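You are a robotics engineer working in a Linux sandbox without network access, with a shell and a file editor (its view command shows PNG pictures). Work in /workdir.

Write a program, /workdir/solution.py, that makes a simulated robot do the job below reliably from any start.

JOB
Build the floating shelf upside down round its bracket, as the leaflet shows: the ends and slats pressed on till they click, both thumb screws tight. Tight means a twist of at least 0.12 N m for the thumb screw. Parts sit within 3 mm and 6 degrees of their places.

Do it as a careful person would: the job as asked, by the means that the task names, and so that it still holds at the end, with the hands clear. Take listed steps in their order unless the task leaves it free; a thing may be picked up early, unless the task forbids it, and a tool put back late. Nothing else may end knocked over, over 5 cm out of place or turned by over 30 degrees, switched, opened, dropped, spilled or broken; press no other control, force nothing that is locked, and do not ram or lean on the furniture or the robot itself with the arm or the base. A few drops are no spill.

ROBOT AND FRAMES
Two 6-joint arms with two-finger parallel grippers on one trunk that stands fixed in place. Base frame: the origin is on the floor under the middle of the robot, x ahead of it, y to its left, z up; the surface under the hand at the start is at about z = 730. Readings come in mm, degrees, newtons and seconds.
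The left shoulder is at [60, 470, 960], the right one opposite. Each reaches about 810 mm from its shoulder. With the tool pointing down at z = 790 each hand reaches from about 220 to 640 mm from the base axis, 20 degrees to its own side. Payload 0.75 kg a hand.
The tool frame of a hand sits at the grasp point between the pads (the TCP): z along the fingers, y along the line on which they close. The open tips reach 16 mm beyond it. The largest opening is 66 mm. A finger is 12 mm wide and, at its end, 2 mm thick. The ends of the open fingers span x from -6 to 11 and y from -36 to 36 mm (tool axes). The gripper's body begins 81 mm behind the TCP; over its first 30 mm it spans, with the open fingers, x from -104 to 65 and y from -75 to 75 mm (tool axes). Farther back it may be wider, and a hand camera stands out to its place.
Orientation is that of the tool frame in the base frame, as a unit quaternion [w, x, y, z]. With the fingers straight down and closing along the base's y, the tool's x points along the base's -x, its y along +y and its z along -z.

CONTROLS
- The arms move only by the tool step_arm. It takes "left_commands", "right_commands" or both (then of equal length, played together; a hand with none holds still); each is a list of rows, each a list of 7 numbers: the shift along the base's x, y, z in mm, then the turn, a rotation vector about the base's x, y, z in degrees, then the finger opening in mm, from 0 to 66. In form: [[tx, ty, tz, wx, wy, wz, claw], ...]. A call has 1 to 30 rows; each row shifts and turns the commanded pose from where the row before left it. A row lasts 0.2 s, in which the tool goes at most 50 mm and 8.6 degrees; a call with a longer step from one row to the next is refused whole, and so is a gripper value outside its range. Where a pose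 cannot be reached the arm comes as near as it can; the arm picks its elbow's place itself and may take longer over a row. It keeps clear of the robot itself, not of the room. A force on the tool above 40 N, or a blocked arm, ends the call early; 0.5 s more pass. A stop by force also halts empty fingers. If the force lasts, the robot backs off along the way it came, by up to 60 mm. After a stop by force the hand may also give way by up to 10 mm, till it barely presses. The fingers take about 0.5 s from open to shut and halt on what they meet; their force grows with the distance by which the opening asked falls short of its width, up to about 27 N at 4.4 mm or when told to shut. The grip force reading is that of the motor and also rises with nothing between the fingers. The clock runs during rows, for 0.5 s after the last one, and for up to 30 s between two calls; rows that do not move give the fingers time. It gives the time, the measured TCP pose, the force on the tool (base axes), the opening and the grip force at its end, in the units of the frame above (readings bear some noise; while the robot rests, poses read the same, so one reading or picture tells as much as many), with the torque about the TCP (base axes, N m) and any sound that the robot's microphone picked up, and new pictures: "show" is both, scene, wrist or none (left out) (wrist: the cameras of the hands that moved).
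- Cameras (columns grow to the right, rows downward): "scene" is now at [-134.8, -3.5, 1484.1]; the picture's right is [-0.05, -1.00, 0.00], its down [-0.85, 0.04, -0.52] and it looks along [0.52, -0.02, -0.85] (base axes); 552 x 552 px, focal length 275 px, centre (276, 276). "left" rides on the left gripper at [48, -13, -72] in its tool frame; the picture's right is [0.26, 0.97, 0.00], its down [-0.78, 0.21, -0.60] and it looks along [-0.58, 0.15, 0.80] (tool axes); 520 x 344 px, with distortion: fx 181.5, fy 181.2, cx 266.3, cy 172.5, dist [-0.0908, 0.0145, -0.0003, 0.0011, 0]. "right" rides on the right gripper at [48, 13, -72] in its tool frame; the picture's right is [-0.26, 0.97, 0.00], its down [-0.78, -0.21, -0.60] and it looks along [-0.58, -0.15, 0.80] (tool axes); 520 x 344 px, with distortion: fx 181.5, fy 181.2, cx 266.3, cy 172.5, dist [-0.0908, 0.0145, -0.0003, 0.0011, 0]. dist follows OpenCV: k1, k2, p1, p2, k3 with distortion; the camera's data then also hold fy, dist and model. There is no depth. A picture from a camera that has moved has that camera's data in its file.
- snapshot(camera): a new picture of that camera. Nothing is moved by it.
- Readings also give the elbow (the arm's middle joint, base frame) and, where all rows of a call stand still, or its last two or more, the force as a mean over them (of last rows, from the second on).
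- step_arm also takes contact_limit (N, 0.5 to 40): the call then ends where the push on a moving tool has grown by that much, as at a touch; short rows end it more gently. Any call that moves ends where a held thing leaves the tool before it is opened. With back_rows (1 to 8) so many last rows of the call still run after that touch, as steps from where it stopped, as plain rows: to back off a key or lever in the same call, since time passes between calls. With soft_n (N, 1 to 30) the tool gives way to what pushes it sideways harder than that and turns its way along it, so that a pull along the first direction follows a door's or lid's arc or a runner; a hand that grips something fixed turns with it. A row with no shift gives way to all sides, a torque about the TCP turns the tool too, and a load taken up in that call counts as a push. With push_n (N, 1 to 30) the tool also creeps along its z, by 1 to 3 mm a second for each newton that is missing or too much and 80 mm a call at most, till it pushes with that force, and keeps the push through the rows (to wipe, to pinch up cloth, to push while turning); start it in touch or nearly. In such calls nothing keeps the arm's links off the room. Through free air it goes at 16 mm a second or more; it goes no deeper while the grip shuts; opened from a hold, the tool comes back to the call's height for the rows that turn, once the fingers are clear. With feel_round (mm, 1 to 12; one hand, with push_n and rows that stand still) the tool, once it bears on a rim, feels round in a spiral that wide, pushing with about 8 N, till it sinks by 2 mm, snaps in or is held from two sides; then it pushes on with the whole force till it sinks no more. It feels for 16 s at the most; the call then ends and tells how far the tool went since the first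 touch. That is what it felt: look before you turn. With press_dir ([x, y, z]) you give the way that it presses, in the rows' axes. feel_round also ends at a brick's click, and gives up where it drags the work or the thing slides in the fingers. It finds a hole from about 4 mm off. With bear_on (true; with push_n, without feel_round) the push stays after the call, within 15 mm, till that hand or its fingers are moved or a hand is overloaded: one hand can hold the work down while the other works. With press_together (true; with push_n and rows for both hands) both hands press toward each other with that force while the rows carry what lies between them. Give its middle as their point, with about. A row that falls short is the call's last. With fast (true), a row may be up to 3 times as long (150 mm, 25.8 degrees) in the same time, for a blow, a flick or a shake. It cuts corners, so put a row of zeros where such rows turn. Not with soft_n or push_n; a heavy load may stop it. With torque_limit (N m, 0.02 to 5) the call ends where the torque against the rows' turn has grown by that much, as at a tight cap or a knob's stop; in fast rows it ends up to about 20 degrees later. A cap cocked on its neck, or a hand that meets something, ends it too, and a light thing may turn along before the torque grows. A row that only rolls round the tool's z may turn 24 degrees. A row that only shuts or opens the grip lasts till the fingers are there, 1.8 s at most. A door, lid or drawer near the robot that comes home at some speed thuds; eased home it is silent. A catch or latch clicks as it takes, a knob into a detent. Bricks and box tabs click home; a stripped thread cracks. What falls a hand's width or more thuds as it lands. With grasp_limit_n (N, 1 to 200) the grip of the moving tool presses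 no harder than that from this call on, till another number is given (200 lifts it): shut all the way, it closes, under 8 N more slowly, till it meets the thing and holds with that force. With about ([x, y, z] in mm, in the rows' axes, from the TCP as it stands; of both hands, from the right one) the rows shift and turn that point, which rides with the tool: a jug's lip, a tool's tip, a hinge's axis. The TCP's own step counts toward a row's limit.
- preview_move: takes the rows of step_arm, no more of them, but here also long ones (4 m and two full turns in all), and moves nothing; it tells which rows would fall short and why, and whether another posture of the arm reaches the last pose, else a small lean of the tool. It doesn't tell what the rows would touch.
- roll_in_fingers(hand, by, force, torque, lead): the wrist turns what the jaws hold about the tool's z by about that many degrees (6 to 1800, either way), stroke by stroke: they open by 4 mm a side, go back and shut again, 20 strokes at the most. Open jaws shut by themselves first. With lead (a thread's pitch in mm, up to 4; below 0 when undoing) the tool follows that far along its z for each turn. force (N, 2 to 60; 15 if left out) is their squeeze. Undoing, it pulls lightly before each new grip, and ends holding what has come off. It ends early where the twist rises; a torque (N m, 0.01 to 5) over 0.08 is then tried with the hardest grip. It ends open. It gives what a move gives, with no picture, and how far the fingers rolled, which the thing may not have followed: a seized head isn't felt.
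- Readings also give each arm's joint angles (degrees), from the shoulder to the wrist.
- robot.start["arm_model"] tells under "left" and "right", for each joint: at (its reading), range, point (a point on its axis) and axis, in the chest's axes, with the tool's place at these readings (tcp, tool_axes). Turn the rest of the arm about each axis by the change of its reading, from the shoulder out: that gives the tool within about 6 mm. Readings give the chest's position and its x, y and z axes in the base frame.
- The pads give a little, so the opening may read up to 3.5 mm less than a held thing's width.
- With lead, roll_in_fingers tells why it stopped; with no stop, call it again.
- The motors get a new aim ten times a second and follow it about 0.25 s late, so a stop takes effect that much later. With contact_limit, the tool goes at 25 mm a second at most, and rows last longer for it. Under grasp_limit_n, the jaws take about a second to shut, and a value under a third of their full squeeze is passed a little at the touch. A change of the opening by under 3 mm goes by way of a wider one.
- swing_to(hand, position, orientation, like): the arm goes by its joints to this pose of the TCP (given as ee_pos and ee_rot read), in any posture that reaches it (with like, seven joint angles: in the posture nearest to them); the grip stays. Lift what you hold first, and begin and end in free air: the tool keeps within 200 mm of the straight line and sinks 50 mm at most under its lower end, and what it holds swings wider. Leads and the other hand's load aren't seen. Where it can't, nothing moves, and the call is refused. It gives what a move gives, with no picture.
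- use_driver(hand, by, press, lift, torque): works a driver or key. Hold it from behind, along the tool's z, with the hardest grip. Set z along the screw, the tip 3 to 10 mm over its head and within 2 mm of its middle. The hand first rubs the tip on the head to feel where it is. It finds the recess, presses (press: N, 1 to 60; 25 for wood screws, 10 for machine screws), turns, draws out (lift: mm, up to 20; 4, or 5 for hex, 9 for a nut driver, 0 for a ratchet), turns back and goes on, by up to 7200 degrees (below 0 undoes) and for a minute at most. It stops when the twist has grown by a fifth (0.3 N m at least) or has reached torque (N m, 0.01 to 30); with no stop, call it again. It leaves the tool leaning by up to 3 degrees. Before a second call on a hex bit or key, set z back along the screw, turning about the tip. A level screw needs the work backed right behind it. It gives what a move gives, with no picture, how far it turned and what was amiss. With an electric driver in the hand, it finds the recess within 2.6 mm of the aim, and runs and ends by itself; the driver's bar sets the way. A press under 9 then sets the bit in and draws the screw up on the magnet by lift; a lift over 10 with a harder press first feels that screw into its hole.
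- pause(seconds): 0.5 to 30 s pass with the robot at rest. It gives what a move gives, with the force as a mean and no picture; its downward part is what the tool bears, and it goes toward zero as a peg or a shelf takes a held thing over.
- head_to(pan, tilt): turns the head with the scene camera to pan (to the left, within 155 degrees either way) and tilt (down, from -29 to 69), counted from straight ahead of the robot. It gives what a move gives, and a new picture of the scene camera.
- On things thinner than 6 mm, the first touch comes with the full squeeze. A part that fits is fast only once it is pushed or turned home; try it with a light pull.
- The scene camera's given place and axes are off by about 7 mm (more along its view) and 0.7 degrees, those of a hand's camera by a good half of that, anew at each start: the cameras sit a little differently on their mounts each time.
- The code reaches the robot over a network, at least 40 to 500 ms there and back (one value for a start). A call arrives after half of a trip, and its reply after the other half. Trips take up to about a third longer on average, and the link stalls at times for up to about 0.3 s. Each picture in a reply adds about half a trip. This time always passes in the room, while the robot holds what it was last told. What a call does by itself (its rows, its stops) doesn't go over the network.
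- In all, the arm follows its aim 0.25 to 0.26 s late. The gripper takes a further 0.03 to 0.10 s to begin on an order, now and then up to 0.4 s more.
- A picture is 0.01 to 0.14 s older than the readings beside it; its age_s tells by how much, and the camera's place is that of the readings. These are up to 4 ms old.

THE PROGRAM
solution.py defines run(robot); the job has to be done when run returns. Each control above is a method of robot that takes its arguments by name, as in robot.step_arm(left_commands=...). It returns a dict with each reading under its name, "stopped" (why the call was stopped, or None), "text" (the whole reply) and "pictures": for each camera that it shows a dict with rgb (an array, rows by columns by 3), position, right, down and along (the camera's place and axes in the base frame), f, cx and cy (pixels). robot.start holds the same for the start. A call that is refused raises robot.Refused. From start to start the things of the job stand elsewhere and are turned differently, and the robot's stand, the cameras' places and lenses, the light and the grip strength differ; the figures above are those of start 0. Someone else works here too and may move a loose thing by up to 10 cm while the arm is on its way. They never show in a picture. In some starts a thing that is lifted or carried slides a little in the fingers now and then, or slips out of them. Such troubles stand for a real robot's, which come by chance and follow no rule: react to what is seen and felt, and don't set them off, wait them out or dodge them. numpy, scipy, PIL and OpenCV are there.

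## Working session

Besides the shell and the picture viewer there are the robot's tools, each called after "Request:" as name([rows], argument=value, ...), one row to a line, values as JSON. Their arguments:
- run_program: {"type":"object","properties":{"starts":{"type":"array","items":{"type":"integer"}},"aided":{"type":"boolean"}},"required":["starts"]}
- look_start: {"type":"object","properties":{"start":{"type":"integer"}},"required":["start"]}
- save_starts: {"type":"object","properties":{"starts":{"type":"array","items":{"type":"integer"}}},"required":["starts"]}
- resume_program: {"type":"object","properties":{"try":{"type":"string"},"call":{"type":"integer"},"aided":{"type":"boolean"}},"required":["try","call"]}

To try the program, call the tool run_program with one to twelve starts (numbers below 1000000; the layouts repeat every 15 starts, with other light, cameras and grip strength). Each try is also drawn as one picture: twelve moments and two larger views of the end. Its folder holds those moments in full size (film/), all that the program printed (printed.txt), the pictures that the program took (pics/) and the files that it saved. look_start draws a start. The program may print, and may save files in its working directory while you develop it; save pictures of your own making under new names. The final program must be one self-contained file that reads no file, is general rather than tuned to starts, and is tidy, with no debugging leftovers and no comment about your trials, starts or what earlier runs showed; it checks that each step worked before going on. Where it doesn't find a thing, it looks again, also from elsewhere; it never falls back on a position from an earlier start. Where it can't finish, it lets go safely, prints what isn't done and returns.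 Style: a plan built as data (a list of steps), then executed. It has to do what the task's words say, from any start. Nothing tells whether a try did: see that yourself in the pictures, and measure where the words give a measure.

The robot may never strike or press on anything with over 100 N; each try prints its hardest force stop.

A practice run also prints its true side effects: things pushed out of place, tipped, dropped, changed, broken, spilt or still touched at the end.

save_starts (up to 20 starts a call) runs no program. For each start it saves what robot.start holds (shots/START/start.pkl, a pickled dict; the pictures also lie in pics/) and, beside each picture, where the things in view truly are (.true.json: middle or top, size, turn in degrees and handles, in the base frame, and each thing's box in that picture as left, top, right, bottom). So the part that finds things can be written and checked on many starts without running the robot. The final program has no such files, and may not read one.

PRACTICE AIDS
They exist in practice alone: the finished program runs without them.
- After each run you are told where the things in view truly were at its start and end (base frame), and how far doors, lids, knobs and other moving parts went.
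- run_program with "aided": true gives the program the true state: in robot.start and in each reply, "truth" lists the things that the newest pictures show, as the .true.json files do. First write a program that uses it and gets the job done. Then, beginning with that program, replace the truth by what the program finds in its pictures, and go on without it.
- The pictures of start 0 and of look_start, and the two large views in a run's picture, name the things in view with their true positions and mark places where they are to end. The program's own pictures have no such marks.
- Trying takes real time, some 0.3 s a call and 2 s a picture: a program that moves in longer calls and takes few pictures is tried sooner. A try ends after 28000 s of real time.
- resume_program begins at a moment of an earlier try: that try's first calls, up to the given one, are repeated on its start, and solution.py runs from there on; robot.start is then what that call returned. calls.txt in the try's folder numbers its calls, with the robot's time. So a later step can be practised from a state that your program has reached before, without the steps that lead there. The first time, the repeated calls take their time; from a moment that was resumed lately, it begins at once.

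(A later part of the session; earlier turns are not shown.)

```bash
cd /workdir; cat src/f_* src/g_*
```

```text
# ---------------------------------------------------------------- moving an arm

FULL_OPENING = 66.0
ROWS_PER_CALL = 30
PLAY = np.array([0.09, 1.1, 0.3, 0.12, 0.1, 0.06])
STIFFNESS = np.array([3000, 3900, 6000, 2700, 2700, 2000])
# How wrong the readings may be: six joint angles, the shoulder's place and tilt, and a
# passing error at the tool that is forgotten as the arm moves on.
ERROR_SPREAD = np.array([1.3, 0.2, 0.4, 2.2, 1.6, 2.2, 14, 14, 4, 0.2, 0.25, 0.4, 0.4, 0.5, 0.1, 0.1, 0.1])
PASSING = slice(11, 17)


class Trouble(Exception):
    """A step did not work as planned."""


def tool_reading(reply, hand):
    w, x, y, z = reply[hand + "_ee_rot"]
    return pose(Rotation.from_quat([x, y, z, w]).as_matrix(), reply[hand + "_ee_pos"])


def camera_reading(picture):
    return pose(squared(np.stack([picture["right"], picture["down"], picture["along"]], 1)), picture["position"])


class Arm:
    """One arm. Poses that go in and out are true ones: the readings' errors are allowed for."""

    def __init__(self, robot, hand):
        self.robot, self.hand, self.other = robot, hand, None
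        self.forget()
        self.mount = Link(inverse(tool_reading(robot.start, hand)) @ camera_reading(robot.start["pictures"][hand]))
        self.joints, self.held, self.clicks = None, None, 0
        self.reply = robot.start
        self.read(robot.start)
        self.start_afresh()
        self.command[:3, :3], self.opening = DOWN[:3, :3], FULL_OPENING

    def forget(self):
        self.errors, self.doubt = np.zeros(len(ERROR_SPREAD)), np.diag(ERROR_SPREAD ** 2)

    def true_pose(self, joints, errors=None):
        errors = self.errors if errors is None else errors
        return self.footing(errors) @ forward(self.hand, joints + errors[:6]) @ twist(errors[PASSING])

    def footing(self, errors):
        return shift(*shoulder(self.hand)) @ twist(np.r_[errors[6:11], 0]) @ shift(*-shoulder(self.hand))

    def joints_for(self, target, near=None):
        plain = inverse(self.footing(self.errors)) @ target @ inverse(twist(self.errors[PASSING]))
        return solve(self.hand, plain, near) - self.errors[:6]

    @property
    def pose(self):
        return self.link.value

    @property
    def torque(self):
        return np.array(self.reply[self.hand + "_ft_torque"])

    def read(self, reply):
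        sign = -SIDES[self.hand]
        rough = np.delete(reply[self.hand + "_joint angles"], 2) * (sign, 1, 1, sign, 1, sign)
        joints = solve(self.hand, tool_reading(reply, self.hand), rough)
        joints = rough if np.isnan(joints).any() else joints
        if self.joints is not None:
            keep = np.ones(len(ERROR_SPREAD))
            keep[PASSING] = np.exp(-norm(joints - self.joints) / 40)
            self.errors = self.errors * keep
            self.doubt = self.doubt * np.outer(keep, keep) + np.diag(ERROR_SPREAD ** 2 * (1 - keep ** 2))
        self.joints, self.link = joints, Link(self.true_pose(joints))
        self.width, self.squeeze = reply[self.hand + "_gripper_width"], reply[self.hand + "_grip_force"]

    def call(self, control, **options):
        try:
            self.reply = getattr(self.robot, control)(**options)
        except self.robot.Refused as refusal:
            self.start_afresh()
            raise Trouble(f"a move of the {self.hand} arm was refused: {refusal}") from refusal
        self.read(self.reply)
        self.other.read(self.reply)
        self.clicks += len(re.findall(r"snap|click", "".join(re.findall(r"heard:.*", self.reply["text"]))))
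        return self.reply

    def error_rates(self):
        here = self.true_pose(self.joints)
        return np.array([gap(here, self.true_pose(self.joints, self.errors + step * 0.01)) * 100
                         for step in np.eye(len(self.errors))]).T

    def spread(self):
        """How far the tool may be from where it is thought to be."""
        rates = self.error_rates()
        return np.linalg.cholesky(rates @ self.doubt @ rates.T + np.diag([0.1, 0.1, 0.1, 0.04, 0.04, 0.04]) ** 2)

    def learn(self, doubt):
        """Takes in where a picture has put the tool's link, and the covariance left by that picture."""
        rates, spread = self.error_rates(), self.spread()
        before = spread @ spread.T
        gain = self.doubt @ rates.T @ np.linalg.inv(before)
        self.errors = self.errors + gain @ gap(self.true_pose(self.joints), self.pose)
        self.doubt = self.doubt - gain @ (before - doubt) @ gain.T

    def send(self, aims, rest=0, **options):
        """Commands these joint angles, one row each, then some rows of rest."""
        rows, sag = [], np.nan_to_num(solve(self.hand, self.command, self.aim) - self.aim)
        for self.aim in aims:
            here, last = forward(self.hand, self.aim + sag), self.command
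            step = np.r_[here[:3, 3] - last[:3, 3], vector_of(here @ inverse(last))]
            rolls = not step[:3].round(1).any() and norm(np.cross(step[3:], last[:3, 2])) < 0.1
            count = int(max(norm(step[:3]) / 49, norm(step[3:]) / (23 if rolls else 8.5))) + 1
            step = np.r_[(step[:3] / count).round(1), (step[3:] / count).round(2)]
            rows += [[*map(float, step), self.opening]] * count
            self.command = pose(rotation_of(step[3:] * count) @ last[:3, :3], last[:3, 3] + step[:3] * count)
        rows += [[0.0] * 6 + [float(self.opening)]] * rest
        for first in range(0, len(rows), ROWS_PER_CALL):
            reply = self.call("step_arm", **{self.hand + "_commands": rows[first:first + ROWS_PER_CALL]}, **options)
            if reply["stopped"] or "out of reach" in reply["text"]:
                self.start_afresh()
                raise Trouble(f"the {self.hand} arm was stopped: {reply['stopped'] or 'it does not reach'}")

    def start_afresh(self):
        """Takes the commanded pose to be the measured one."""
        self.aim, self.wound, self.command = self.joints, np.zeros(6), forward(self.hand, self.joints)

    def pin_command(self):
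        """In free air, makes the commanded pose exactly what it is thought to be."""
        x, y, z, w = Rotation.from_matrix(self.command[:3, :3]).as_quat()
        self.call("swing_to", hand=self.hand, position=self.command[:3, 3].tolist(), orientation=[w, x, y, z],
                  like=list(self.reply[self.hand + "_joint angles"]))

    def relax(self):
        """Eases each joint into the middle of its play, where the shaking of a roll does not move it."""
        self.send(list(np.linspace(self.aim, self.joints, 7)[1:]))

    def roll_to(self, angle, stride=20.0, **options):
        """Turns the last joint alone."""
        angles = np.linspace(self.aim[5], angle, int(abs(angle - self.aim[5]) / stride) + 2)[1:]
        self.send([np.r_[self.aim[:5], each] for each in angles], **options)

    def follow(self, path, rest=0, push=None, **options):
        """Goes through these joint angles, leading each joint by the play that its friction takes up.

        With push, a force and a torque about the tool, the joints' springs are wound up to give it.
        """
        if np.isnan(path).any():
            raise Trouble(f"the {self.hand} arm does not reach")
        aims, lean = [], ((self.aim - self.wound - self.joints) / PLAY).clip(-1, 1)
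        self.wound = np.zeros(6)
        if push is not None:
            self.wound = jacobian(self.hand, path[-1]).T @ (push * np.repeat([np.degrees(1), 1], 3)) / STIFFNESS
        start = since = self.joints
        for last, joints in zip([self.joints, *path], path):
            since = np.where((joints - last) * lean < 0, last, since)
            lean = (lean + (joints - last) / 0.15).clip(-1, 1)
            lean[1] = 1 if self.wound[1] > 0 else lean[1]
            aims.append(joints + lean * PLAY + self.wound)
        self.send(aims, rest, **options)
        if push is None:
            slid, lead = (abs(lean) == 1) & ((self.joints - since) * lean > 0.12), self.aim - self.joints
            trust = min(0.3 + abs(self.joints - start).max() / 10, 1)
            self.aim = self.aim + trust * (np.where(slid, lean * PLAY, lead.clip(-PLAY, PLAY)) - lead)

    def through(self, tools, **options):
        """Goes through some poses, one row for each."""
        path = [self.joints]
        for tool in tools:
            path.append(self.joints_for(tool, path[-1]))
        self.follow(path[1:], **options)

    def glide(self, target, stride=8.0, **options):
        """Goes straight to a pose, by about a stride's length in each row."""
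        step = gap(self.pose, target)
        count = int(max(norm(step[:3]) / stride, norm(step[3:]) / (stride / 2))) + 1
        self.through([between(self.pose, target, (k + 1) / count) for k in range(count)], **options)

    def miss(self, target, lever=50.0):
        """How far points that lie a lever's length from the tool are from where they should be."""
        step = gap(self.pose, target)
        return np.hypot(norm(step[:3]), lever * np.radians(norm(step[3:])))

    def go(self, target, within=2.5, stride=8.0, lever=50.0, tries=4):
        """Goes straight to a pose and corrects till it is near enough. Tells whether it got there."""
        for _ in range(tries):
            if self.miss(target, lever) < within:
                break
            self.glide(target, stride, rest=int(self.miss(target) > 12))
        return self.miss(target, lever) < within

    def grip(self, opening, **options):
        self.opening = float(np.clip(opening, 0, FULL_OPENING))
        self.send([], rest=2, **options)
# ---------------------------------------------------------------- what is known about the bench

MOUNT_SPREAD = (2, 2, 7, 0.4, 0.4, 0.4)
PINCH = shift(3.5, 0, 10)


class Part:
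    """A part that lies on the bench (on nothing), is held (on an arm) or rides on the panel.

    While it is held it has a grasp, and a refuge where it can be left. Once it is seen to sit in its
    place it has a seat, and once it has clicked or is tight it is fast.
    """

    grow = -0.1

    def __init__(self, name, shape, place=np.eye(4)):
        self.name, self.shape, self.link, self.on = name, shape, Link(place), None
        self.grasp, self.refuge = None, None
        self.found, self.seat, self.fast, self.turned, self.absences = False, None, False, False, 0

    @property
    def chain(self):
        return (self.link,) if self.on is None else (self.on.link, self.link)

    @property
    def pose(self):
        return end_of(self.chain)

    @property
    def middle(self):
        return carry(self.pose, (self.shape.low + self.shape.high) / 2)

    @property
    def length(self):
        return self.pose[:3, np.argmax(self.shape.high - self.shape.low)]

    def put(self, place, on=None):
        self.on, self.found, self.absences = on, True, 0
        self.link.value = place if on is None else inverse(on.link.value) @ place

    def lose(self):
        """Keeps the pose only as the place from which to search."""
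        self.put(self.pose)
        self.found, self.seat, self.fast = False, None, False

    def level_spread(self, side, angle, height=0.0, lean=0.0):
        """A spread in the plane of the bench."""
        return seen_from(inverse(self.pose) @ shift(*self.middle), (side, side, height, lean, lean, angle))

    def loose_spread(self, size):
        """A spread for a part that is not held. A screw may lean any way."""
        return self.level_spread(size, size, 0.4 * size, 0.4 * size) if self.shape is SCREW else self.level_spread(size, size)

    def held_spread(self, size):
        """A spread between the fingers, where a part slides and swings more than it twists."""
        spread = np.array([size, 0.2, size, 0.4 + self.grasp.droop * size, 1.5 * size, 0.4])
        return seen_from(inverse(self.link.value) @ PINCH, spread)

    def square_to_pads(self, share=1.0):
        """Takes a held part to lie flat and in the middle between the pads."""
        now, meant = inverse(self.link.value) @ PINCH, self.grasp.pose @ PINCH
        closing = meant[:3, 1]
        swing = np.degrees(np.cross(now[:3, 1], closing)) * (0 if self.grasp.droop else share)
        place = now[:3, 3] + closing * (closing @ (meant - now)[:3, 3]) * share
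        self.link.value = PINCH @ inverse(pose(rotation_of(swing) @ now[:3, :3], place))


def fingers_of(arm):
    return [Body(FINGER, [arm.link, Link(finger_pose(side, arm.width))], 1.0) for side in (-1, 1)]


class Bench:
    """The arms, the board and the parts."""

    def __init__(self, robot):
        self.robot, self.random, self.surveyed, self.target = robot, np.random.default_rng(0), False, None
        self.kit = [Part(name, shape) for name, shape, count in KIT for _ in range(count)]
        self.board, self.panel = Part("board", BOARD), self.kit[0]
        self.left, self.right = self.arms = [Arm(robot, hand) for hand in SIDES]
        self.left.other, self.right.other = self.right, self.left
        self.leg, self.failed_legs, self.searches, self.tries = None, [], 0, collections.Counter()

    @property
    def trunk(self):
        """The pose of the robot's own stand, as the arms' errors put it."""
        left, right = (arm.errors[6:9] for arm in self.arms)
        return shift(*(left + right) / 2) @ turn(Z, np.degrees((right - left)[0] / 940))

    @property
    def parts(self):
        return [part for part in self.kit if part.found and (self.panel.found or part.on is not self.panel)]

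    @property
    def bodies(self):
        return [self.board, *self.parts] if self.board.found else []

    def missing(self, name=None):
        return [part for part in self.kit if not part.found and name in (None, part.name)]

    def loose(self, name=None):
        """The parts that are still to be taken."""
        return [part for part in self.parts if part is not self.panel and part.seat is None
                and not isinstance(part.on, Arm) and name in (None, part.name)]

    def part_in(self, seat):
        return next((part for part in self.kit if part.seat is seat), None)

    def view(self, arm):
        picture = self.robot.snapshot(camera=arm.hand)["pictures"][arm.hand]
        fingers = fingers_of(arm) + (fingers_of(arm.other) if arm.other.held else [])
        return View(picture, [arm.link, arm.mount], self.bodies, fingers)

    def calibrate_camera(self, arm):
        """Finds where the camera sits on the hand, from the edges of the fingers."""
        views = []
        for opening in (10, 30, FULL_OPENING):
            arm.grip(opening)
            views.append(self.view(arm))
            views[-1].bodies = views[-1].fingers
        Fit(views, None, {arm.mount: MOUNT_SPREAD}).seek().refine((2.0, 1.3, 0.8))

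    def look(self, arm, sought=None, view=None):
        """Corrects the arm and the parts by a new picture. Sought parts (part: spread) may be far off."""
        view, sought = view or self.view(arm), sought or {}
        spreads = {arm.link: arm.spread()}
        spreads.update({part.link: part.level_spread(0.5, 0.4) for part in self.parts if part.on is None})
        spreads.update({part.link: spread for part, spread in sought.items()})
        if arm.held:
            self.check_hold(view, arm.held)
        fit = Fit([view], [body for body in self.bodies if body is not arm.held], spreads)
        if norm(spreads[arm.link][3:]).max() > 0.4:
            fit.seek([arm.link], [body for body in fit.bodies if body not in sought])
        for part in sought:
            fit.seek([part.link], [body for body in self.bodies if part.link in body.chain])
        arm.learn(fit.refine().doubt(arm.link))
        self.count_absences(view)
        return view

    def count_absences(self, view):
        """Counts for each loose part the pictures in a row that should show it well and do not."""
        for part in self.loose():
            if norm(part.middle - view.pose[:3, 3]) < 300:
                share, count = agreement([view], part)
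                if count > 0.15 * len(part.shape.points):
                    part.absences = 0 if share > 0.42 else part.absences + (share < 0.3)

    @staticmethod
    def check_hold(view, part):
        """Follows a part in the fingers, and takes it to have slid only if that fits clearly better."""
        part.square_to_pads(0.5)
        before = part.link.value
        Fit([view], [part], {part.link: part.held_spread(0.25)}).refine()
        kept, (score, count) = part.link.value, agreement([view], part)
        part.link.value = before
        Fit([view], [part], {part.link: part.held_spread(2.5)}).seek()
        Fit([view], [part], {part.link: part.held_spread(0.4)}).refine()
        if agreement([view], part)[0] < score + max(0.05, 5 / (count + 1)):
            part.link.value = kept

    def check(self, arm, part, size=1.3):
        """Looks at a part, and takes it to have been pushed far only if that fits clearly better."""
        view = self.look(arm, {part: part.loose_spread(size)})
        kept, score = part.link.value, agreement([view], part)[0]
        Fit([view], [part], {part.link: part.level_spread(9, 3)}).seek().refine()
        if agreement([view], part)[0] < score + 0.06:
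            part.link.value = kept
        else:
            view = self.look(arm, {part: part.loose_spread(1.3)})
        share, count = agreement([view], part)
        if share < 0.36 and count > 0.1 * len(part.shape.points):
            part.lose()
            raise Trouble(f"the {part.name} is not where it was")
```

```bash
cd /workdir; cat src/h_*
```

```text
# ---------------------------------------------------------------- grasps, reach and room

LEAFLET_X = 262.0
TRUNK = Shape([(-300, 183, -900, 900, 762, 832)] + [(-100, 175, y - 100, y + 100, 832, 1000) for y in (-470, 470)])


def finger_points():
    """Points on a finger's skin, in the finger's own axes."""
    points = []
    for back in (0, 2, 4, 7, 10, 14, 19, 25, 32, 40, 49, 59):
        for share in np.linspace(0, 1, 4 + back // 10):
            x = -1.5 - 0.36 * back + share * (10 + 0.56 * back)
            outer = 2 + (0.22 + 0.22 * share) * back
            points += [(x, 16.3 - back, out) for out in np.linspace(0.08 * back, outer, 2 + back // 14)]
    return np.array(points)


def box_points(box, spacing):
    ticks = [np.linspace(low, high, int((high - low) / spacing) + 2) for low, high in zip(box[::2], box[1::2])]
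    points = np.array(list(itertools.product(*ticks)))
    return points[(np.isclose(points, box[::2]) | np.isclose(points, box[1::2])).any(1)]


FINGER_POINTS = finger_points()
HAND_BOXES = [(-104, 62, -25, 25, -136, -100), (-20, 18, -75, 75, -115, -73), (18, 66, -30, 30, -100, -62)]
HAND_POINTS = np.concatenate([box_points(box, 14) for box in HAND_BOXES])
HAND_SHAPE = Shape([(-104, 65, -75, 75, -125, -81), (30, 68, -34, 34, -81, -62)])
HAND_ZONE = Shape([np.add(box, (-12, 12) * 3) for box in (*HAND_BOXES, (-20, 20, -35, 35, -75, 16))])
IN_THE_AIR = np.array([pose(matrix, (380, 0, 950)) for matrix in Rotation.random(2500, random_state=0).as_matrix()])
STAND_OFF, CAMERA = 130.0, (48, 0, -72)


def hand_points(opening):
    return np.concatenate([carry(finger_pose(side, opening), FINGER_POINTS) for side in (-1, 1)] + [HAND_POINTS])


OPEN_HAND = hand_points(FULL_OPENING)


class Grasp:
    """A pose of the tool in a part's axes, the width that it holds, and how unwelcome it is."""

    def __init__(self, place, width, cost, droop=0.0, within=2.0):
        self.pose, self.width, self.cost, self.droop, self.within = place, width, cost, droop, within


def grasps(closing, width, spots, approach, angles, **traits):
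    """Grasps at some spots (x, y, z, cost), coming from a fan of directions round the closing axis."""
    result = []
    for (*spot, cost), angle, side in itertools.product(spots, angles, (1, -1)):
        along = rotation_of(closing * angle) @ approach
        axes = np.stack([np.cross(closing * side, along), closing * side, along], 1)
        result.append(Grasp(pose(axes, spot) @ inverse(PINCH), width, cost + (angle / 30) ** 2, **traits))
    return result


def flat_grasps(shape, closing, width, spots, angles):
    """Grasps at some spots (x, z, cost) of a part that lies on either side."""
    return [grasp for side in (1, -1) for grasp in grasps(
        closing, width, [(x, side * (deep - shape.high[1]), z, cost + deep / 4) for x, z, cost in spots for deep in (8, 10)],
        -side * Y, angles)]


def knob_grasps(closing):
    """Grasps of a screw's knob. Those cost more in which the knob hides the shank from the hand's camera."""
    result = grasps(closing, 22.4, [(0, 0, 27.5, 0), (0, 0, 30, 1), (0, 0, 24.5, 2)], -Z, fan(15, 28, 38, 48))
    for grasp in result:
        aside = np.degrees(np.arccos(unit(carry(grasp.pose, CAMERA))[2]))
        grasp.cost += np.interp(aside, (24, 33), (2.5, 0))
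    return result


def fan(*angles):
    return [0, *(side * angle for angle in angles for side in (-1, 1))]


FAN, FLAT_FAN = fan(10, 18, 25, 30, 35), fan(12, 24, 34)
GRASPS = {
    RIB: grasps(Y, 12, [(x, 0, z, z > 25) for x in (-19, 19) for z in (22, 28)] + [(-36, 0, 24, 3), (36, 0, 24, 3)], -Z, FAN)
    + flat_grasps(RIB, Z, 37, [(x, 18.5, abs(x) / 40) for x in (-26, -14, 14, 26)], FLAT_FAN)
    + flat_grasps(RIB, X, 41.5, [(x, z, 1) for x in (-27.25, 27.25) for z in (32, 35)], FLAT_FAN),
    END: grasps(Y, 14, [(x, 0, z, z > 20) for x in (-22, 22) for z in (18, 24)] + [(-42, 0, 20, 3), (42, 0, 20, 3)], -Z, FAN)
    + flat_grasps(END, Z, 32, [(x, 16, 0) for x in (-14, 14)], FLAT_FAN),
    SPAR: grasps(Y, 12, [(x, 0, z, abs(x) / 30 + (z > 20)) for x in (-85, -30, 30, 85) for z in (18, 24)], -Z, FAN)
    + flat_grasps(SPAR, Z, 32, [(x, 16, abs(x) / 40) for x in (-85, -30, 30, 85)], FLAT_FAN)
    + flat_grasps(SPAR, X, 46.8, [(x, z, 3) for x in (-30, 30) for z in (3, 7)], FLAT_FAN),
    BRACKET: grasps(X, 4, [(-48, y, 17, abs(y) / 15) for y in (-20, 20)], -Z, FAN, droop=0.6),
    SLAT: grasps(Y, 55, [(x, 0, 8.5, abs(x) / 20) for x in (-30, 0, 30)], -Z, FAN[:5], droop=0.3, within=1.2),
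    SCREW: [grasp for closing in ring(0, 0, 0, 1, 24)[:12]
            for grasp in knob_grasps(closing) + grasps(closing, 5, [(0, 0, 9, 0)], Z, fan(18, 33, 48))],
    PANEL: grasps(X, 8, [(56, y, 36, abs(y) / 100) for y in range(-150, 151, 50)], -Z, FAN)
    + grasps(Y, 47.3, [(x, y, z, 2) for x in (-36, 0) for y in (-30, 30) for z in (12.5, 13.8)], -Z, FAN),
}
GRASPS[DRILLED] = GRASPS[SLAT]


def alike(shape, place):
    """The poses in which a shape looks the same as in this one."""
    return [place @ turn(Z, angle) for angle in range(0, 360, {SCREW: 30, BRACKET: 360}.get(shape, 180))]


def strain(arm, tool):
    """How near a pose, or each of a stack, is to the limits of an arm: infinite beyond them."""
    joints = arm.joints_for(tool)
    cost = (np.maximum(75 - joints[..., 2], 0) / 22) ** 2 + (np.maximum(40 - joints[..., 4], 0) / 15) ** 2
    return np.where(((joints > EASY_LOW) & (joints < EASY_HIGH)).all(-1), cost, np.inf)


def room(bench, points, *apart):
    """How far some points stay from the table, the robot, the leaflet and the things on the bench."""
    result = min(points[:, 2].min() - TABLE_Z, TRUNK.clearance(carry(inverse(bench.trunk), points)).min())
    if bench.board.found:
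        result = min(result, LEAFLET_X - carry(inverse(bench.board.pose), points)[:, 0].max())
    points = points[points[:, 2] < TABLE_Z + 130]
    for body in bench.bodies if len(points) else ():
        if body not in apart and not isinstance(getattr(body, "on", None), Arm):
            result = min(result, body.shape.clearance(carry(inverse(body.pose), points)).min())
    return result


def off_trunk(bench, tool):
    """How far a hand that comes down to a pose stays from the robot, which takes its fingers to be open."""
    points = carry(inverse(bench.trunk) @ tool, OPEN_HAND)
    return min(TRUNK.clearance(points + height * (Z - 0.1 * X)).min() for height in (0, 30, 65))


def opening_for(bench, tool, width, body, *apart):
    """The opening that leaves the most room between the fingers, a body and all else, and that room."""
    choices = []
    for opening in np.unique(np.minimum(width + np.array([5, 8, 11, 15]), FULL_OPENING)):
        points = carry(tool, hand_points(opening))
        own = body.shape.clearance(carry(inverse(body.pose), points)).min()
        choices.append((opening, min(room(bench, points, *apart), own) if own > 0.3 else -9))
    return max(choices, key=lambda choice: np.ceil(2 * choice[1]) + choice[0] / 100)


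class Stop:
    """A pose at which a part is to be taken or left, and what each grasp costs each arm there."""

    def __init__(self, bench, part, place, weight=0.5, lift=0.0):
        self.bench, self.part, self.place, self.lift, self.rooms = bench, part, place, lift, {}
        self.apart = [part]
        self.tools = place @ np.array([grasp.pose for grasp in GRASPS[part.shape]])
        self.costs = np.array([weight * strain(arm, self.tools) for arm in bench.arms])
        self.costs[:, tilt(self.tools) < 127] = np.inf
        for leg in bench.failed_legs:
            if leg.start.part.shape is part.shape:
                unlike = norm((self.tools - place @ leg.grasp.pose)[:, :3, :3].reshape(-1, 9))
                self.costs[bench.arms.index(leg.arm)] += 0.5 * np.exp(-(unlike / 0.4) ** 2)

    def extra(self, _, index):
        """What a grasp costs besides, for lack of room. As a last resort a finger may brush something."""
        if index not in self.rooms:
            width = GRASPS[self.part.shape][index].width
            tool = moved(self.tools[index], Z * self.lift)
            body = Body(self.part.shape, [Link(moved(self.place, Z * self.lift))])
            clear = off_trunk(self.bench, tool)
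            free = min(clear, opening_for(self.bench, tool, width, body, *self.apart)[1]) if clear > 0.3 else -9
            self.rooms[index] = np.inf if free < -2.5 else 2 / free if free > 0.3 else 20 - 4 * free
        return self.rooms[index]


def hands_apart(still, width, moving, opening):
    """How far a hand that comes to a pose along its fingers stays from one that holds still."""
    points = np.concatenate([carry(inverse(still) @ moving @ shift(z=-back), hand_points(opening)) for back in (0, 25)])
    fingers = min(FINGER.clearance(carry(inverse(finger_pose(side, width)), points)).min() for side in (-1, 1))
    return min(fingers, HAND_SHAPE.clearance(points).min() - 18)


class Passing:
    """Stands for a stop at which one hand takes a part that it then passes to the other, turned over."""

    def __init__(self, stop):
        self.stop, self.bench, self.part, self.place, self.ways = stop, stop.bench, stop.part, stop.place, {}
        self.givers = [list(itertools.islice(ranked(stop, side), 12)) for side in (1, 0)]
        self.costs = np.array([np.full(len(stop.tools), givers[0][0] + 4 if givers else np.inf) for givers in self.givers])

    def extra(self, side, index):
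        if (side, index) not in self.ways:
            taker, taken, best = self.bench.arms[side], GRASPS[self.part.shape][index], (np.inf,)
            for cost, given in self.givers[side]:
                cost -= self.givers[side][0][0]
                if cost < best[0] and given.pose[:3, 2] @ taken.pose[:3, 2] < 0.1:
                    apart = min(hands_apart(a.pose, a.width, b.pose, b.width + 16) for a, b in ((given, taken), (taken, given)))
                    if apart > 4 and cost + 12 / apart < best[0]:
                        awkward, place = meeting_place((taker.other, given), (taker, taken))
                        best = min(best, (cost + 12 / apart + awkward, given, place), key=lambda way: way[0])
            self.ways[side, index] = best
        return self.ways[side, index][0]


def meeting_place(*holds):
    """The cost and the pose of a part in the air where both arms hold it most easily, each from its side."""
    middle = np.mean([(grasp.pose @ PINCH)[:3, 3] for _, grasp in holds], 0)
    places, costs = IN_THE_AIR @ shift(*-middle), 0
    for arm, grasp in holds:
        tools = places @ grasp.pose
        costs = costs + 0.5 * strain(arm, tools) + 0.1 * strain(arm, tools @ shift(z=-STAND_OFF))
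        costs = costs + 2 * (1 + tools[:, 1, 2] * SIDES[arm.hand]) + (abs(arm.joints_for(tools)[:, 3]) / 120) ** 4
    best = np.nan_to_num(costs, nan=np.inf, posinf=np.inf).argmin()
    return np.nan_to_num(costs[best], nan=np.inf, posinf=np.inf), places[best]


def ranked(stop, side):
    """The grasps that an arm can use at a stop, each with its cost, roughly the best first."""
    choices = GRASPS[stop.part.shape]
    costs = stop.costs[side] + [grasp.cost for grasp in choices]
    usable = [k for k in np.argsort(costs)[:np.isfinite(costs).sum()] if np.isfinite(stop.extra(side, k))]
    return sorted(((costs[k] + stop.extra(side, k), choices[k]) for k in usable), key=lambda choice: choice[0])


Leg = collections.namedtuple("Leg", "cost arm grasp start goal", defaults=(None,) * 4)


def cheapest(legs):
    return min(legs, key=lambda leg: leg.cost, default=Leg(np.inf))


def best_leg(start, goal, limit=np.inf):
    """The best arm and grasp with which to carry a part from one stop to another."""
    choices = GRASPS[start.part.shape]
    costs, best = start.costs + goal.costs + [grasp.cost for grasp in choices], Leg(np.inf)
    for side, index in zip(*np.unravel_index(np.argsort(costs, None), costs.shape)):
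        cost = costs[side, index]
        if cost >= min(best.cost, limit):
            break
        for stop in (start, goal):
            cost += stop.extra(side, index) if cost < min(best.cost, limit) else 0
        if cost < min(best.cost, limit):
            best = Leg(cost, start.bench.arms[side], choices[index], start, goal)
    return best


def bushes(bench):
    """The empty bushes of the seated slat, as poses in the panel's axes."""
    taken = [part.pose[:2, 3] for part in bench.parts if part.shape is SCREW]
    return [part.link.value @ shift(x, 0, 6) for part in bench.parts if part.shape is DRILLED and part.fast for x in ARMS
            if all(norm(carry(part.pose, (x, 0, 6))[:2] - place) > 20 for place in taken)]


def resting_places(bench, part):
    """Upright poses in which a part may be left: a screw in a hole, and the bracket on its rail."""
    board = bench.board.pose
    if part.shape is SCREW:
        holes = [board @ shift(*hole) @ shift(z=-BLOCK_DEPTH) for hole in BLOCK_HOLES]
        holes += [bench.panel.pose @ bush @ shift(z=-THREAD_START) for bush in bushes(bench)]
        return np.array([place for hole in holes for place in alike(SCREW, hole)])
    if part.shape is BRACKET:
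        return board @ np.array([shift(x, y) for x in (-104, -98) for y in range(-45, 46, 9)])
    headings = np.array([turn(Z, angle) for angle in range(0, 360, 15)])
    places = np.array([shift(x, y) for x in range(-160, 161, 16) for y in range(-384, 385, 16)])[:, None] @ headings
    reach = abs(places[..., :2, :2] @ part.shape.corners[:, :2].T + places[..., :2, 3:]).max(-1)
    return board @ places[(reach < (172, 397)).all(-1)]


def free_spots(bench, part, keep_out):
    """Poses in which a part may be left with room round it, each with a cost for being tight."""
    places, upright = resting_places(bench, part), part.shape not in (SCREW, BRACKET)
    places = places[bench.random.permutation(len(places))[:8000]]
    rim = box_points((*np.c_[part.shape.low, part.shape.high][:2].ravel(), 4, 4.1), 14) if upright else part.shape.points[::3]
    points = places[:, None, :3, 3] + rim @ places[:, :3, :3].transpose(0, 2, 1)
    obstacles = [other for other in bench.parts if other is not part and (part.shape is not SCREW or other in bench.loose())]
    obstacles += keep_out + [Body(Shape(FITTINGS), bench.board.chain)] * upright
    free = np.full(len(places), 60.0)
    for body in obstacles:
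        free = np.minimum(free, body.shape.clearance(carry(inverse(body.pose), points.reshape(-1, 3))).reshape(len(places), -1).min(1))
    return [(25 / left, place) for left, place in zip(free, places) if left > (7 if upright else 1.5)]


def best_detour(start, keep_out, onward=()):
    """The best leg to a free spot. Its cost includes that of going on from there to one of some stops."""
    bench, part, options = start.bench, start.part, []
    own = np.array([grasp.cost for grasp in GRASPS[part.shape]])
    for cost, place in free_spots(bench, part, keep_out)[:1200]:
        stop, cost = Stop(bench, part, place), cost + norm(place[:3, 3] - start.place[:3, 3]) / 300
        later = min(((stop.costs + goal.costs + own).min() for goal in onward), default=0)
        options.append((cost + later + (start.costs + stop.costs + own).min(), cost, stop))
    best = Leg(np.inf)
    for tried, (least, cost, stop) in enumerate(sorted(options, key=lambda option: option[0])):
        if least >= best.cost - 0.5 or (tried > 50 and best.arm) or tried > 400:
            break
        leg = best_leg(start, stop, best.cost - cost)
        if leg.arm:
            cost += leg.cost
            cost += cheapest(best_leg(stop, goal, best.cost - cost) for goal in onward).cost if onward else 0
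            best = cheapest([best, leg._replace(cost=cost)])
    return best


def travel(bench, arm, target, within=4.0):
    """Takes an arm through free air to a pose, in the lowest arc that clears everything."""
    goal = arm.joints_for(target)
    if np.isnan(goal).any():
        raise Trouble(f"the {arm.hand} arm does not reach")
    points = hand_points(max(arm.width, arm.opening))[::3]
    if arm.held:
        points = np.r_[points, carry(arm.held.link.value, arm.held.shape.points[::4])]
    least = min(room(bench, carry(arm.pose, points)) - 2, room(bench, carry(target, points)) - 2, 18)
    shares = np.linspace(0, 1, 61)[:, None]
    for rise in (0, 3, 6, 10, 15, 22):
        along = ((shares - 0.12) / 0.76).clip(0, 1) if rise else shares
        arc = np.minimum(np.minimum(shares, 1 - shares) / 0.12, 1)
        path = arm.joints + (goal - arm.joints) * along - arc * (0, rise, 0, 0, -rise, 0)
        tools = [arm.true_pose(joints) for joints in path]
        if room(bench, np.concatenate([carry(tool, points) for tool in tools[2:-2:2]])) > least:
            break
    steps = np.array([gap(a, b) for a, b in zip(tools, tools[1:])])
    way = np.r_[0, np.cumsum(np.maximum(norm(steps[:, :3]) / (30 if arm.held else 42), norm(steps[:, 3:]) / 8))]
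    count = int(way[-1] + 2)
    ticks = np.interp(np.arange(1, count + 1), [0, 1, count - 1, count], [0, 0.5, count - 1.5, count - 1])
    rows = np.array([np.interp(ticks * way[-1] / (count - 1), way, column) for column in path.T]).T
    arm.follow(list(rows), rest=1)
    arm.go(target, within)


def park(bench, arm):
    place = shift(270, 500 * SIDES[arm.hand], 960) @ DOWN
    if arm.miss(place) > 60:
        travel(bench, arm, place, 30)
```

```bash
cd /workdir; cat src/i1_* src/i2_*
```

```text
# ---------------------------------------------------------------- finding things anywhere on the bench

BINS, NEAREST_X, OTHER_KIT_Y = 12, 212.0, -462.0
UPRIGHT, FLAT, HEADLONG = np.eye(4), turn(X, 90), turn(X, 180)
SCREW_LEANS = [UPRIGHT, HEADLONG] + [turn(Z, way) @ turn(Y, lean) for lean in (20, 42, 96, 120)
                                     for way in range(0, 360, 45)]
KNOB = np.array([0, 0, 25.5])
# How each part may rest, and on what heights.
RESTS = {
    PANEL: [(UPRIGHT, BOARD_Z)],
    BRACKET: [(UPRIGHT, BOARD_Z), (turn(Y, 4.9), BOARD_Z), (turn(Y, 4.9), TABLE_Z)],
    SLAT: [(UPRIGHT, BOARD_Z + 12), (UPRIGHT, BOARD_Z)],
    **{shape: list(itertools.product((UPRIGHT, FLAT), (BOARD_Z, TABLE_Z, BOARD_Z + 10))) for shape in (SPAR, END, RIB)},
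}
RESTS[DRILLED] = RESTS[SLAT]
SHADES = {RIB: (0.85, 9), SPAR: (0.85, 9), END: (0, 0.65), SLAT: (0, 0.8), DRILLED: (0, 0.8)}


def resting(shape, face, level=0.0):
    """The pose of a shape that rests on a face, with its middle over the origin."""
    points = carry(face, shape.corners)
    low, high = points.min(0), points.max(0)
    return shift(*-(low + high)[:2] / 2, level - low[2]) @ face


def top_marks(shape, place, count=56):
    """Points on a shape's upper level edges, and the headings of those edges."""
    points, steps = carry(place, shape.points), shape.steps @ place[:3, :3].T
    eye = carry(inverse(place), place[:3, 3] + (1, 2, 5000))
    keep = (abs(steps[:, 2]) < 0.3) & ~shape.hides(eye, carry(inverse(place), points + Z), 0.5)
    points, steps, owners = points[keep], steps[keep], shape.owners[keep]
    worth = np.cumsum(1 / (1 + np.bincount(owners)[owners] * EDGE_STEP / (2 * EDGE_WORTH)))
    chosen = np.searchsorted(worth, (np.arange(count) + 0.5) * worth[-1] / count)
    return points[chosen], np.degrees(np.arctan2(steps[chosen, 1], steps[chosen, 0]))


def stray_edges(view):
    """Which pixels are free of the fingers, and the edges in them that no known body accounts for."""
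    free = np.ones(view.rgb.shape[:2], np.uint8)
    for finger in view.fingers:
        for hull in FINGER.hulls:
            outline_pixels = cv2.convexHull(view.pixels(carry(finger.pose, hull)).clip(-2000, 2000).astype(np.int32))
            cv2.fillConvexPoly(free, outline_pixels, 0)
    free = cv2.erode(free, np.ones((7, 7), np.uint8))
    along_x, along_y, scale = view.slopes
    slopes = np.stack([along_x, along_y], -1) * scale[..., None, None]
    edges = cv2.Canny(*np.int16(1000 * np.moveaxis(slopes, -1, 0)), 12, 24, L2gradient=True) * free
    for marks in gather([view], None, 1, 3):
        for pixel in marks.pixels.round().astype(int):
            cv2.circle(edges, tuple(pixel), 2, 0, -1)
    rows, columns = np.nonzero(edges)
    slopes, pixels = slopes[rows, columns], np.c_[columns, rows]
    normals = unit(slopes[np.arange(len(slopes)), norm(slopes).argmax(1)])
    contrast = (slopes ** 2).sum((1, 2))
    return free, view.rays(pixels), view.rays(pixels + normals[:, ::-1] * (-1, 1)), contrast / (contrast + 0.045 ** 2)


class Chart:
    """What some views show, laid out on level planes over an area (x0, x1, y0, y1)."""

    def __init__(self, views, area, step):
        self.views, self.step, self.layers = views, step, {}
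        self.grid = np.stack(np.meshgrid(np.arange(*area[:2], step), np.arange(*area[2:], step), indexing="ij"), -1)
        self.edges = [stray_edges(view) for view in views]

    def lay_out(self, view, image, z):
        points = carry(inverse(view.pose), np.dstack([self.grid, np.full(self.grid.shape[:2], z)]))
        pixels = np.where(points[..., 2:] > 0.3 * norm(points)[..., None], view.project(points), -9)
        return cv2.remap(image.astype(np.float32), pixels.astype(np.float32), None, cv2.INTER_LINEAR)

    def worth(self, z):
        """How much each view counts at each place: nothing behind the fingers, and little far away."""
        result = [self.lay_out(view, free, z) / (1 + (norm(self.grid - view.pose[:2, 3]) / (view.pose[2, 3] - z)) ** 4)
                  for view, (free, *_) in zip(self.views, self.edges)]
        return result / (sum(result) + 0.3 * np.max(result, 0) + 0.05)

    def weights(self):
        return self.worth(BOARD_Z + 20)

    def layer(self, z):
        """For each heading, how well the views agree that an edge runs at this height."""
        z = 3 * round(z / 3)
        if z not in self.layers:
            total = np.zeros((*self.grid.shape[:2], BINS), np.float32)
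            for view, weight, (_, rays, beside, strength) in zip(self.views, self.weights, self.edges):
                eye = view.pose[:3, 3]
                here, near = [eye[:2] + r[:, :2] * (z - eye[2]) / np.minimum(r[:, 2:], -0.01) for r in (rays, beside)]
                cells = ((here - self.grid[0, 0]) / self.step).round().astype(int)
                inside = ((cells >= 0) & (cells < total.shape[:2])).all(1)
                headings = np.arctan2(*(near - here).T[::-1])[inside] / np.pi * BINS
                found = np.zeros_like(total)
                for rounded in (np.floor, np.ceil):
                    np.maximum.at(found, (*cells[inside].T, rounded(headings).astype(int) % BINS), strength[inside])
                total += cv2.dilate(found, np.ones((3, 3), np.uint8)) * weight[..., None]
            total = cv2.GaussianBlur(total, (0, 0), 0.7) - 0.7 * cv2.blur(total, (15, 15))
            self.layers[z] = np.ascontiguousarray(np.moveaxis(total, 2, 0))
        return self.layers[z]

    def peaks(self, scores, count):
        tops = (scores == cv2.dilate(scores, np.ones((7, 7), np.uint8))) & (scores > 0)
        return [tuple(cell) for cell in np.argwhere(tops)[np.argsort(-scores[tops])[:count]]]

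    def matches(self, shape, place, angles, allowed, count):
        """The best scores and poses for a shape that is turned about the vertical and shifted."""
        points, headings = top_marks(shape, place)
        layers, size = [self.layer(z) for z in points[:, 2]], np.array(allowed.shape)
        best, turned = np.zeros(size, np.float32), np.zeros(size)
        first, last = np.argwhere(allowed).min(0), np.argwhere(allowed).max(0) + 1
        for angle in angles:
            total = np.zeros(size, np.float32)
            offsets = (carry(turn(Z, angle), points)[:, :2] / self.step).round().astype(int)
            lows, highs = np.maximum(-offsets, first), np.minimum(size - offsets, last)
            ways = ((headings + angle) / 180 * BINS).round().astype(int) % BINS
            for layer, way, (i, j), (a, b), (c, d) in zip(layers, ways, offsets.tolist(), lows.tolist(), highs.tolist()):
                if c > a and d > b:
                    total[a:c, b:d] += layer[way, a + i:c + i, b + j:d + j]
            turned[total > best] = angle
            np.maximum(best, total, out=best)
        best *= allowed / np.float32(len(points))
        return [(best[cell], shift(*self.grid[cell]) @ turn(Z, turned[cell]) @ place) for cell in self.peaks(best, count)]

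    def brass(self, count):
        """The best scores and places for a brass knob."""
        heights, found = np.arange(TABLE_Z + 6, TABLE_Z + 80, 6), []
        red, green, blue = np.moveaxis(np.log([cv2.GaussianBlur(view.rgb.astype(np.float32), (0, 0), 1) + 8
                                               for view in self.views]), 3, 0)
        for z in heights:
            total = 0
            for view, tint, weight in zip(self.views, 1.8 * green - blue - 0.8 * red, self.worth(z)):
                tint = cv2.GaussianBlur(self.lay_out(view, tint, z), (0, 0), 4 / self.step)
                spots = cv2.morphologyEx(tint, cv2.MORPH_TOPHAT, np.ones((int(34 / self.step) | 1,) * 2, np.uint8))
                round_it = np.zeros((int(44 / self.step) | 1,) * 2, np.uint8)
                cv2.circle(round_it, (len(round_it) // 2,) * 2, len(round_it) // 2, 1)
                total = total + weight * np.minimum(spots, tint - cv2.dilate(tint, round_it)).clip(0, 0.3)
            found.append(total)
        best, level = np.max(found, 0).astype(np.float32), np.argmax(found, 0)
        best[level == len(heights) - 1] = 0
        return [(best[cell], np.r_[self.grid[cell], heights[level[cell]]]) for cell in self.peaks(best, count)]


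def floor_under(bench, spots):
    """The height of the table, the board or the panel under each of some spots."""
    result = np.full(spots.shape[:-1], TABLE_Z)
    for body, top in ((bench.board, 0), (bench.panel, 10)):
        local = carry(inverse(body.pose), np.concatenate([spots, result[..., None]], -1))
        result[(abs(local[..., :2]) < body.shape.high[:2]).all(-1) & body.found] = BOARD_Z + top
    return result


def overlap(part, others):
    """The share of a part's outline that lies well inside other things. A screw may stand in a hole."""
    points = carry(part.pose, part.shape.points[part.shape.points[:, 2] > (20 if part.shape is SCREW else -1)])
    inside = [other.shape.clearance(carry(inverse(other.pose), points)) < -2.5 for other in others]
    near = [other.shape not in (BOARD, PANEL, BRACKET) and norm(other.middle - part.middle) < 12 for other in others]
    return max(np.any([points[:, 2] < TABLE_Z - 4, *inside], 0).mean(), any(near))


def nearest_views(views, part, count=5):
    points = carry(part.pose, part.shape.points[::9]) * (1, 1, 0) + (part.middle[2] + 22) * Z
    seeing = [view for view in views if view.sees(points, border=12).mean() > 0.3]
    return sorted(seeing, key=lambda view: norm(view.pose[:3, 3] - part.middle))[:count]


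def try_out(views, part, spread):
    """Fits a part that the views do not yet hold, and tells how well they bear it out."""
    views = [copy.copy(view) for view in views]
    for view in views:
        view.bodies = [*view.bodies, part]
    Fit(views, [part], {part.link: part.level_spread(*spread)}).seek(rounds=4, tries=400).refine()
    share, count = agreement(views, part)
    return share * count / (count + 8)


def wrong_shade(views, part):
    """By how much a part's upper side, against the whole picture, is too light or too dark for its kind."""
    top = max((carry(part.pose, hull) for hull in part.shape.hulls), key=lambda hull: np.ptp(hull, axis=0).max())
    points, ratios = (top + 2 * top.mean(0)) / 3, []
    for view in views:
        columns, rows = view.pixels(points).round().clip(0, view.size - 1).astype(int).T
        ratios.append(np.median(view.rgb[rows, columns].mean(1)) / np.percentile(view.rgb.mean(2), 70))
    return abs(np.median(ratios) - np.clip(np.median(ratios), *SHADES.get(part.shape, (0, 9))))


def guesses(bench, chart, kind):
    """Fitted poses that a missing part may have in a chart, as parts, each with its score."""
    shape, count, floor = kind.shape, len(bench.missing(kind.name)), floor_under(bench, chart.grid)
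    matches, found = [], []
    for face, level in RESTS[shape]:
        allowed = (abs(floor - level) < (13 if level > BOARD_Z + 10 else 1)) & (chart.grid[..., 0] > NEAREST_X)
        if allowed.any():
            whole_turn = face is FLAT or shape in (BRACKET, PANEL)
            angles = range(0, 360 if whole_turn else 180, 2 if np.ptp(shape.corners) > 200 else 4)
            matches += chart.matches(shape, resting(shape, face, level), angles, allowed, count + 2)
    for match, place in sorted(matches, key=lambda match: -match[0])[:2 * count + 2]:
        part = Part(kind.name, shape, place)
        views = nearest_views(chart.views, part)
        if views:
            at_rest, place = try_out(views, part, (2, 2)), part.pose
            free = try_out(views, part, (1, 1, 2.5, 3))
            if free < at_rest + 0.1 or part.middle[2] < carry(place, shape.corners)[:, 2].mean() + 4:
                part.put(place)
            score = (at_rest + free) / 2 + match - 0.4 - wrong_shade(views, part) + 0.1 * (shape is DRILLED)
            found.append((score, part))
            NOTE(kind.name, match, part.middle, at_rest, free, wrong_shade(views, part), score, tilt(part.pose))
    return found


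def enough(bench):
    """The score at which a part counts as found. It is lower after searches in vain."""
    return max(0.5 - 0.04 * bench.searches, 0.38)


def chart_of(bench, views, area):
    """A chart of what the views show besides the things that are known."""
    for view in views:
        view.bodies = [body for body in bench.bodies if not isinstance(body.on, Arm)] + view.fingers
    return Chart(views, area, 2.5)


def find_parts(bench, views, area):
    """Takes up the missing parts that the views show well, and gives names and places that are in doubt."""
    doubts = []
    for shapes in ((PANEL,), (BRACKET, DRILLED, SLAT, SPAR), (END, RIB)):
        kinds = {part.name: part for part in bench.missing() if part.shape in shapes}
        chart = chart_of(bench, views, area) if kinds else None
        found = [guess for kind in kinds.values() for guess in guesses(bench, chart, kind)]
        for score, guess in sorted(found, key=lambda guess: -guess[0]):
            if bench.missing(guess.name) and overlap(guess, bench.bodies) < 0.1:
                if score > (0.35 if guess.shape is PANEL else enough(bench)):
                    bench.missing(guess.name)[0].put(guess.pose)
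                    say('found', guess.name, score, guess.middle, tilt(guess.pose))
                elif score > 0.25:
                    doubts.append((guess.name, guess.middle))
    if bench.missing("thumb screw"):
        doubts += [("thumb screw", knob) for knob in knobs(bench, chart_of(bench, views, area))[:6]]
    return doubts


def knobs(bench, chart):
    """The places of brass things that are neither a known screw nor a bush, the likeliest first."""
    known = [carry(part.pose, KNOB) for part in bench.parts if part.shape is SCREW]
    known += [carry(part.pose, (x, 0, 6)) for part in bench.parts if part.shape is DRILLED and not part.fast for x in ARMS]
    return [knob for tint, knob in chart.brass(12) if carry(inverse(bench.board.pose), knob)[1] > OTHER_KIT_Y
            and tint > 0.05 and all(norm((knob - place)[:2]) > 16 for place in known)]


def find_screw(bench, views, point):
    """Takes up a screw that some close views show near a point, whichever way it leans."""
    for knob in knobs(bench, chart_of(bench, views, around(point, 60)))[:1]:
        trials = [Part("thumb screw", SCREW, shift(*knob) @ lean @ shift(*-KNOB)) for lean in SCREW_LEANS]
        trials = [trial for trial in trials if carry(trial.pose, SCREW.corners)[:, 2].min() > TABLE_Z - 8]
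        scores = [try_out(views, trial, (2, 8, 2.5, 8)) - overlap(trial, bench.bodies) for trial in trials]
        for k in np.argsort(scores)[-4:]:
            scores[k] = try_out(views, trials[k], (1, 4, 1.5, 4)) - overlap(trials[k], bench.bodies)
        say('screw', knob, [(round(scores[k], 2), int(tilt(trials[k].pose))) for k in np.argsort(scores)[::-1][:6]])
        if max(scores, default=0) > enough(bench):
            bench.missing("thumb screw")[0].put(trials[np.argmax(scores)].pose)


def around(point, reach):
    return np.add.outer(point[:2], (-reach, reach)).ravel()
# ---------------------------------------------------------------- where to look from

STATIONS = [*itertools.product((-170, 160), (-300, -90, 140, 340), [20]), *((-10, y, 20) for y in range(-390, 420, 200))]
SURVEYED = (-250, 260, -440, 470, 0, 0)


def look_from(bench, arm, point, dislike, distance=200.0, slope=50.0, ahead=48.0):
    """Takes a hand to where its camera sees a point, and tells whether the arm reaches any such place.

    Dislike gives a cost for each level direction of view. The line of sight falls at about that slope,
    and lies that many degrees ahead of the fingers.
    """
    azimuths, slopes = np.array(list(itertools.product(range(0, 360, 15), range(40, 100, 10)))).T
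    tools = np.array([turn(Z, a) @ turn(Y, s + ahead - 90) @ DOWN for a, s in zip(azimuths, slopes)])
    tools[:, :3, 3] = point - tools[:, :3, :3] @ (arm.mount.value[:3, 3] + distance * rotation_of(-ahead * Y) @ Z)
    directions = np.c_[np.cos(np.radians(azimuths)), np.sin(np.radians(azimuths)), 0 * azimuths]
    costs = (0.3 * strain(arm, tools) + dislike(directions) + ((slopes - slope) / 25) ** 2
             + np.nan_to_num(norm(arm.joints_for(tools) - arm.joints)) / 200)
    for k in np.argsort(costs)[:np.isfinite(costs).sum()]:
        points = carry(tools[k], OPEN_HAND)
        if room(bench, points) > 20 and points[:, 2].min() > BOARD_Z + 55:
            park(bench, arm.other)
            arm.opening = FULL_OPENING
            travel(bench, arm, tools[k], 15)
            return True
    return False


def not_along(direction):
    """Dislikes looking along a direction."""
    return lambda directions: 4 * (directions @ direction) ** 2


def toward(direction):
    """Likes looking in a direction."""
    return lambda directions: -3 * directions @ direction


def arm_near(bench, point):
    return bench.left if point[1] > 0 else bench.right


def find_board(bench):
    """Finds the board and the panel with the head's camera, which is turned elsewhere if it fails."""
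    board, panel = bench.board, bench.panel
    board.found = False
    for arm in bench.arms:
        park(bench, arm)
        arm.pin_command()
    if panel.found:
        bench.left.call("head_to", pan=bench.random.uniform(-20, 20), tilt=bench.random.uniform(50, 65))
    picture = bench.robot.snapshot(camera="scene")["pictures"]["scene"]
    view = View(picture, [Link(camera_reading(picture))], [])
    chart = Chart([view], (150, 900, -800, 800), 4)
    anywhere = np.ones(chart.grid.shape[:2], bool)
    panel.put(chart.matches(PANEL, shift(z=BOARD_Z), range(0, 360, 2), anywhere, 1)[0][1])
    under = (abs(chart.grid - panel.pose[:2, 3]) < (150, 250)).all(-1)
    board.put(chart.matches(STOCKED, shift(z=BOARD_Z), range(-25, 26), under, 1)[0][1])
    view.bodies = [Body(STOCKED, board.chain), panel]
    Fit([view], None, {body.link: (4, 4, 0, 0, 0, 1) for body in (board, panel)}).seek().refine()
    say('scene', board.pose[:3, 3], heading(board.pose), panel.pose[:3, 3], agreement([view], panel))
    if agreement([view], panel)[0] < 0.5:
        raise Trouble("the head's camera does not show the panel")


def calibrate(bench, arm):
    """Has a hand find its camera's place, and then its own from three pictures of the panel."""
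    side, shots, board, panel = SIDES[arm.hand], [], bench.board, bench.panel
    for way, aside in ((-side * Y, 60), (unit(X - side * Y), 130), (X, 60)):
        point = carry(panel.pose, (-40, aside * side, 0)) + bench.random.uniform(-15, 15, 3)
        if look_from(bench, arm, point, toward(way), 250, 60, 30):
            if not shots:
                bench.calibrate_camera(arm)
            shots.append((arm.joints, arm.link, bench.view(arm)))
    before = board.link.value, panel.link.value
    for order in itertools.permutations(shots):
        arm.forget()
        board.link.value, panel.link.value = before
        for arm.joints, arm.link, view in order:
            arm.link.value = arm.true_pose(arm.joints)
            bench.look(arm, {board: board.level_spread(3, 0.7)}, view)
        arm.read(arm.reply)
        if min((agreement([view], panel)[0] for *_, view in shots), default=0) > 0.55:
            return
    raise Trouble(f"the {arm.hand} hand's pictures do not fit the panel")


def get_bearings(bench):
    """Finds the board and the panel, and how wrong each arm's readings are."""
    find_board(bench)
    for arm in bench.arms:
        calibrate(bench, arm)
    bench.surveyed = True


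def overview(bench):
    """Pictures from above the whole board, never twice from the same places."""
    views, stations = [], carry(bench.board.pose, STATIONS + bench.random.uniform(-20, 20, np.shape(STATIONS)))
    for arm in sorted(bench.arms, key=lambda arm: abs(arm.pose[1, 3])):
        points = [point for point in stations if arm_near(bench, point) is arm]
        while points:
            point = points.pop(np.argmin(norm(points - arm.pose[:3, 3])))
            if look_from(bench, arm, point, not_along(Y), 260, 75, 15):
                views.append(bench.look(arm))
    return views


def close_ups(bench, point, distance):
    """Pictures of a point from three sides."""
    arm, ways = arm_near(bench, point), ring(0, 0, 0, 1, 3) @ rotation_of(Z * bench.random.uniform(0, 120))
    return [bench.look(arm) for way in ways if look_from(bench, arm, point, toward(way), distance, 55, 27)]


def search(bench, views, area):
    """Takes up the missing parts that some views show, after a closer look where they leave a doubt."""
    for name, point in find_parts(bench, views, area) if views else ():
        if bench.missing(name) and all(norm(part.middle - point) > 20 for part in bench.loose(name)):
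            views = close_ups(bench, point, 180 if name == "thumb screw" else 230)
            if views and name == "thumb screw":
                find_screw(bench, views, point)
            elif views:
                find_parts(bench, views, around(point, 220))


def find_missing(bench):
    """Looks for each missing part round the place where it was last seen, and then all over the bench."""
    for part in bench.missing():
        if not part.found and part.pose[:3, 3].any():
            point = np.r_[part.middle[:2], BOARD_Z + 15]
            search(bench, close_ups(bench, point, 270), around(point, 260))
    if bench.missing():
        points = carry(bench.board.pose, corners(SURVEYED))
        search(bench, overview(bench), np.c_[points.min(0), points.max(0)][:2].ravel())
    bench.searches = bench.searches + 1 if bench.missing() else 0
    if bench.missing():
        raise Trouble("not found: " + ", ".join(part.name for part in bench.missing()))
```

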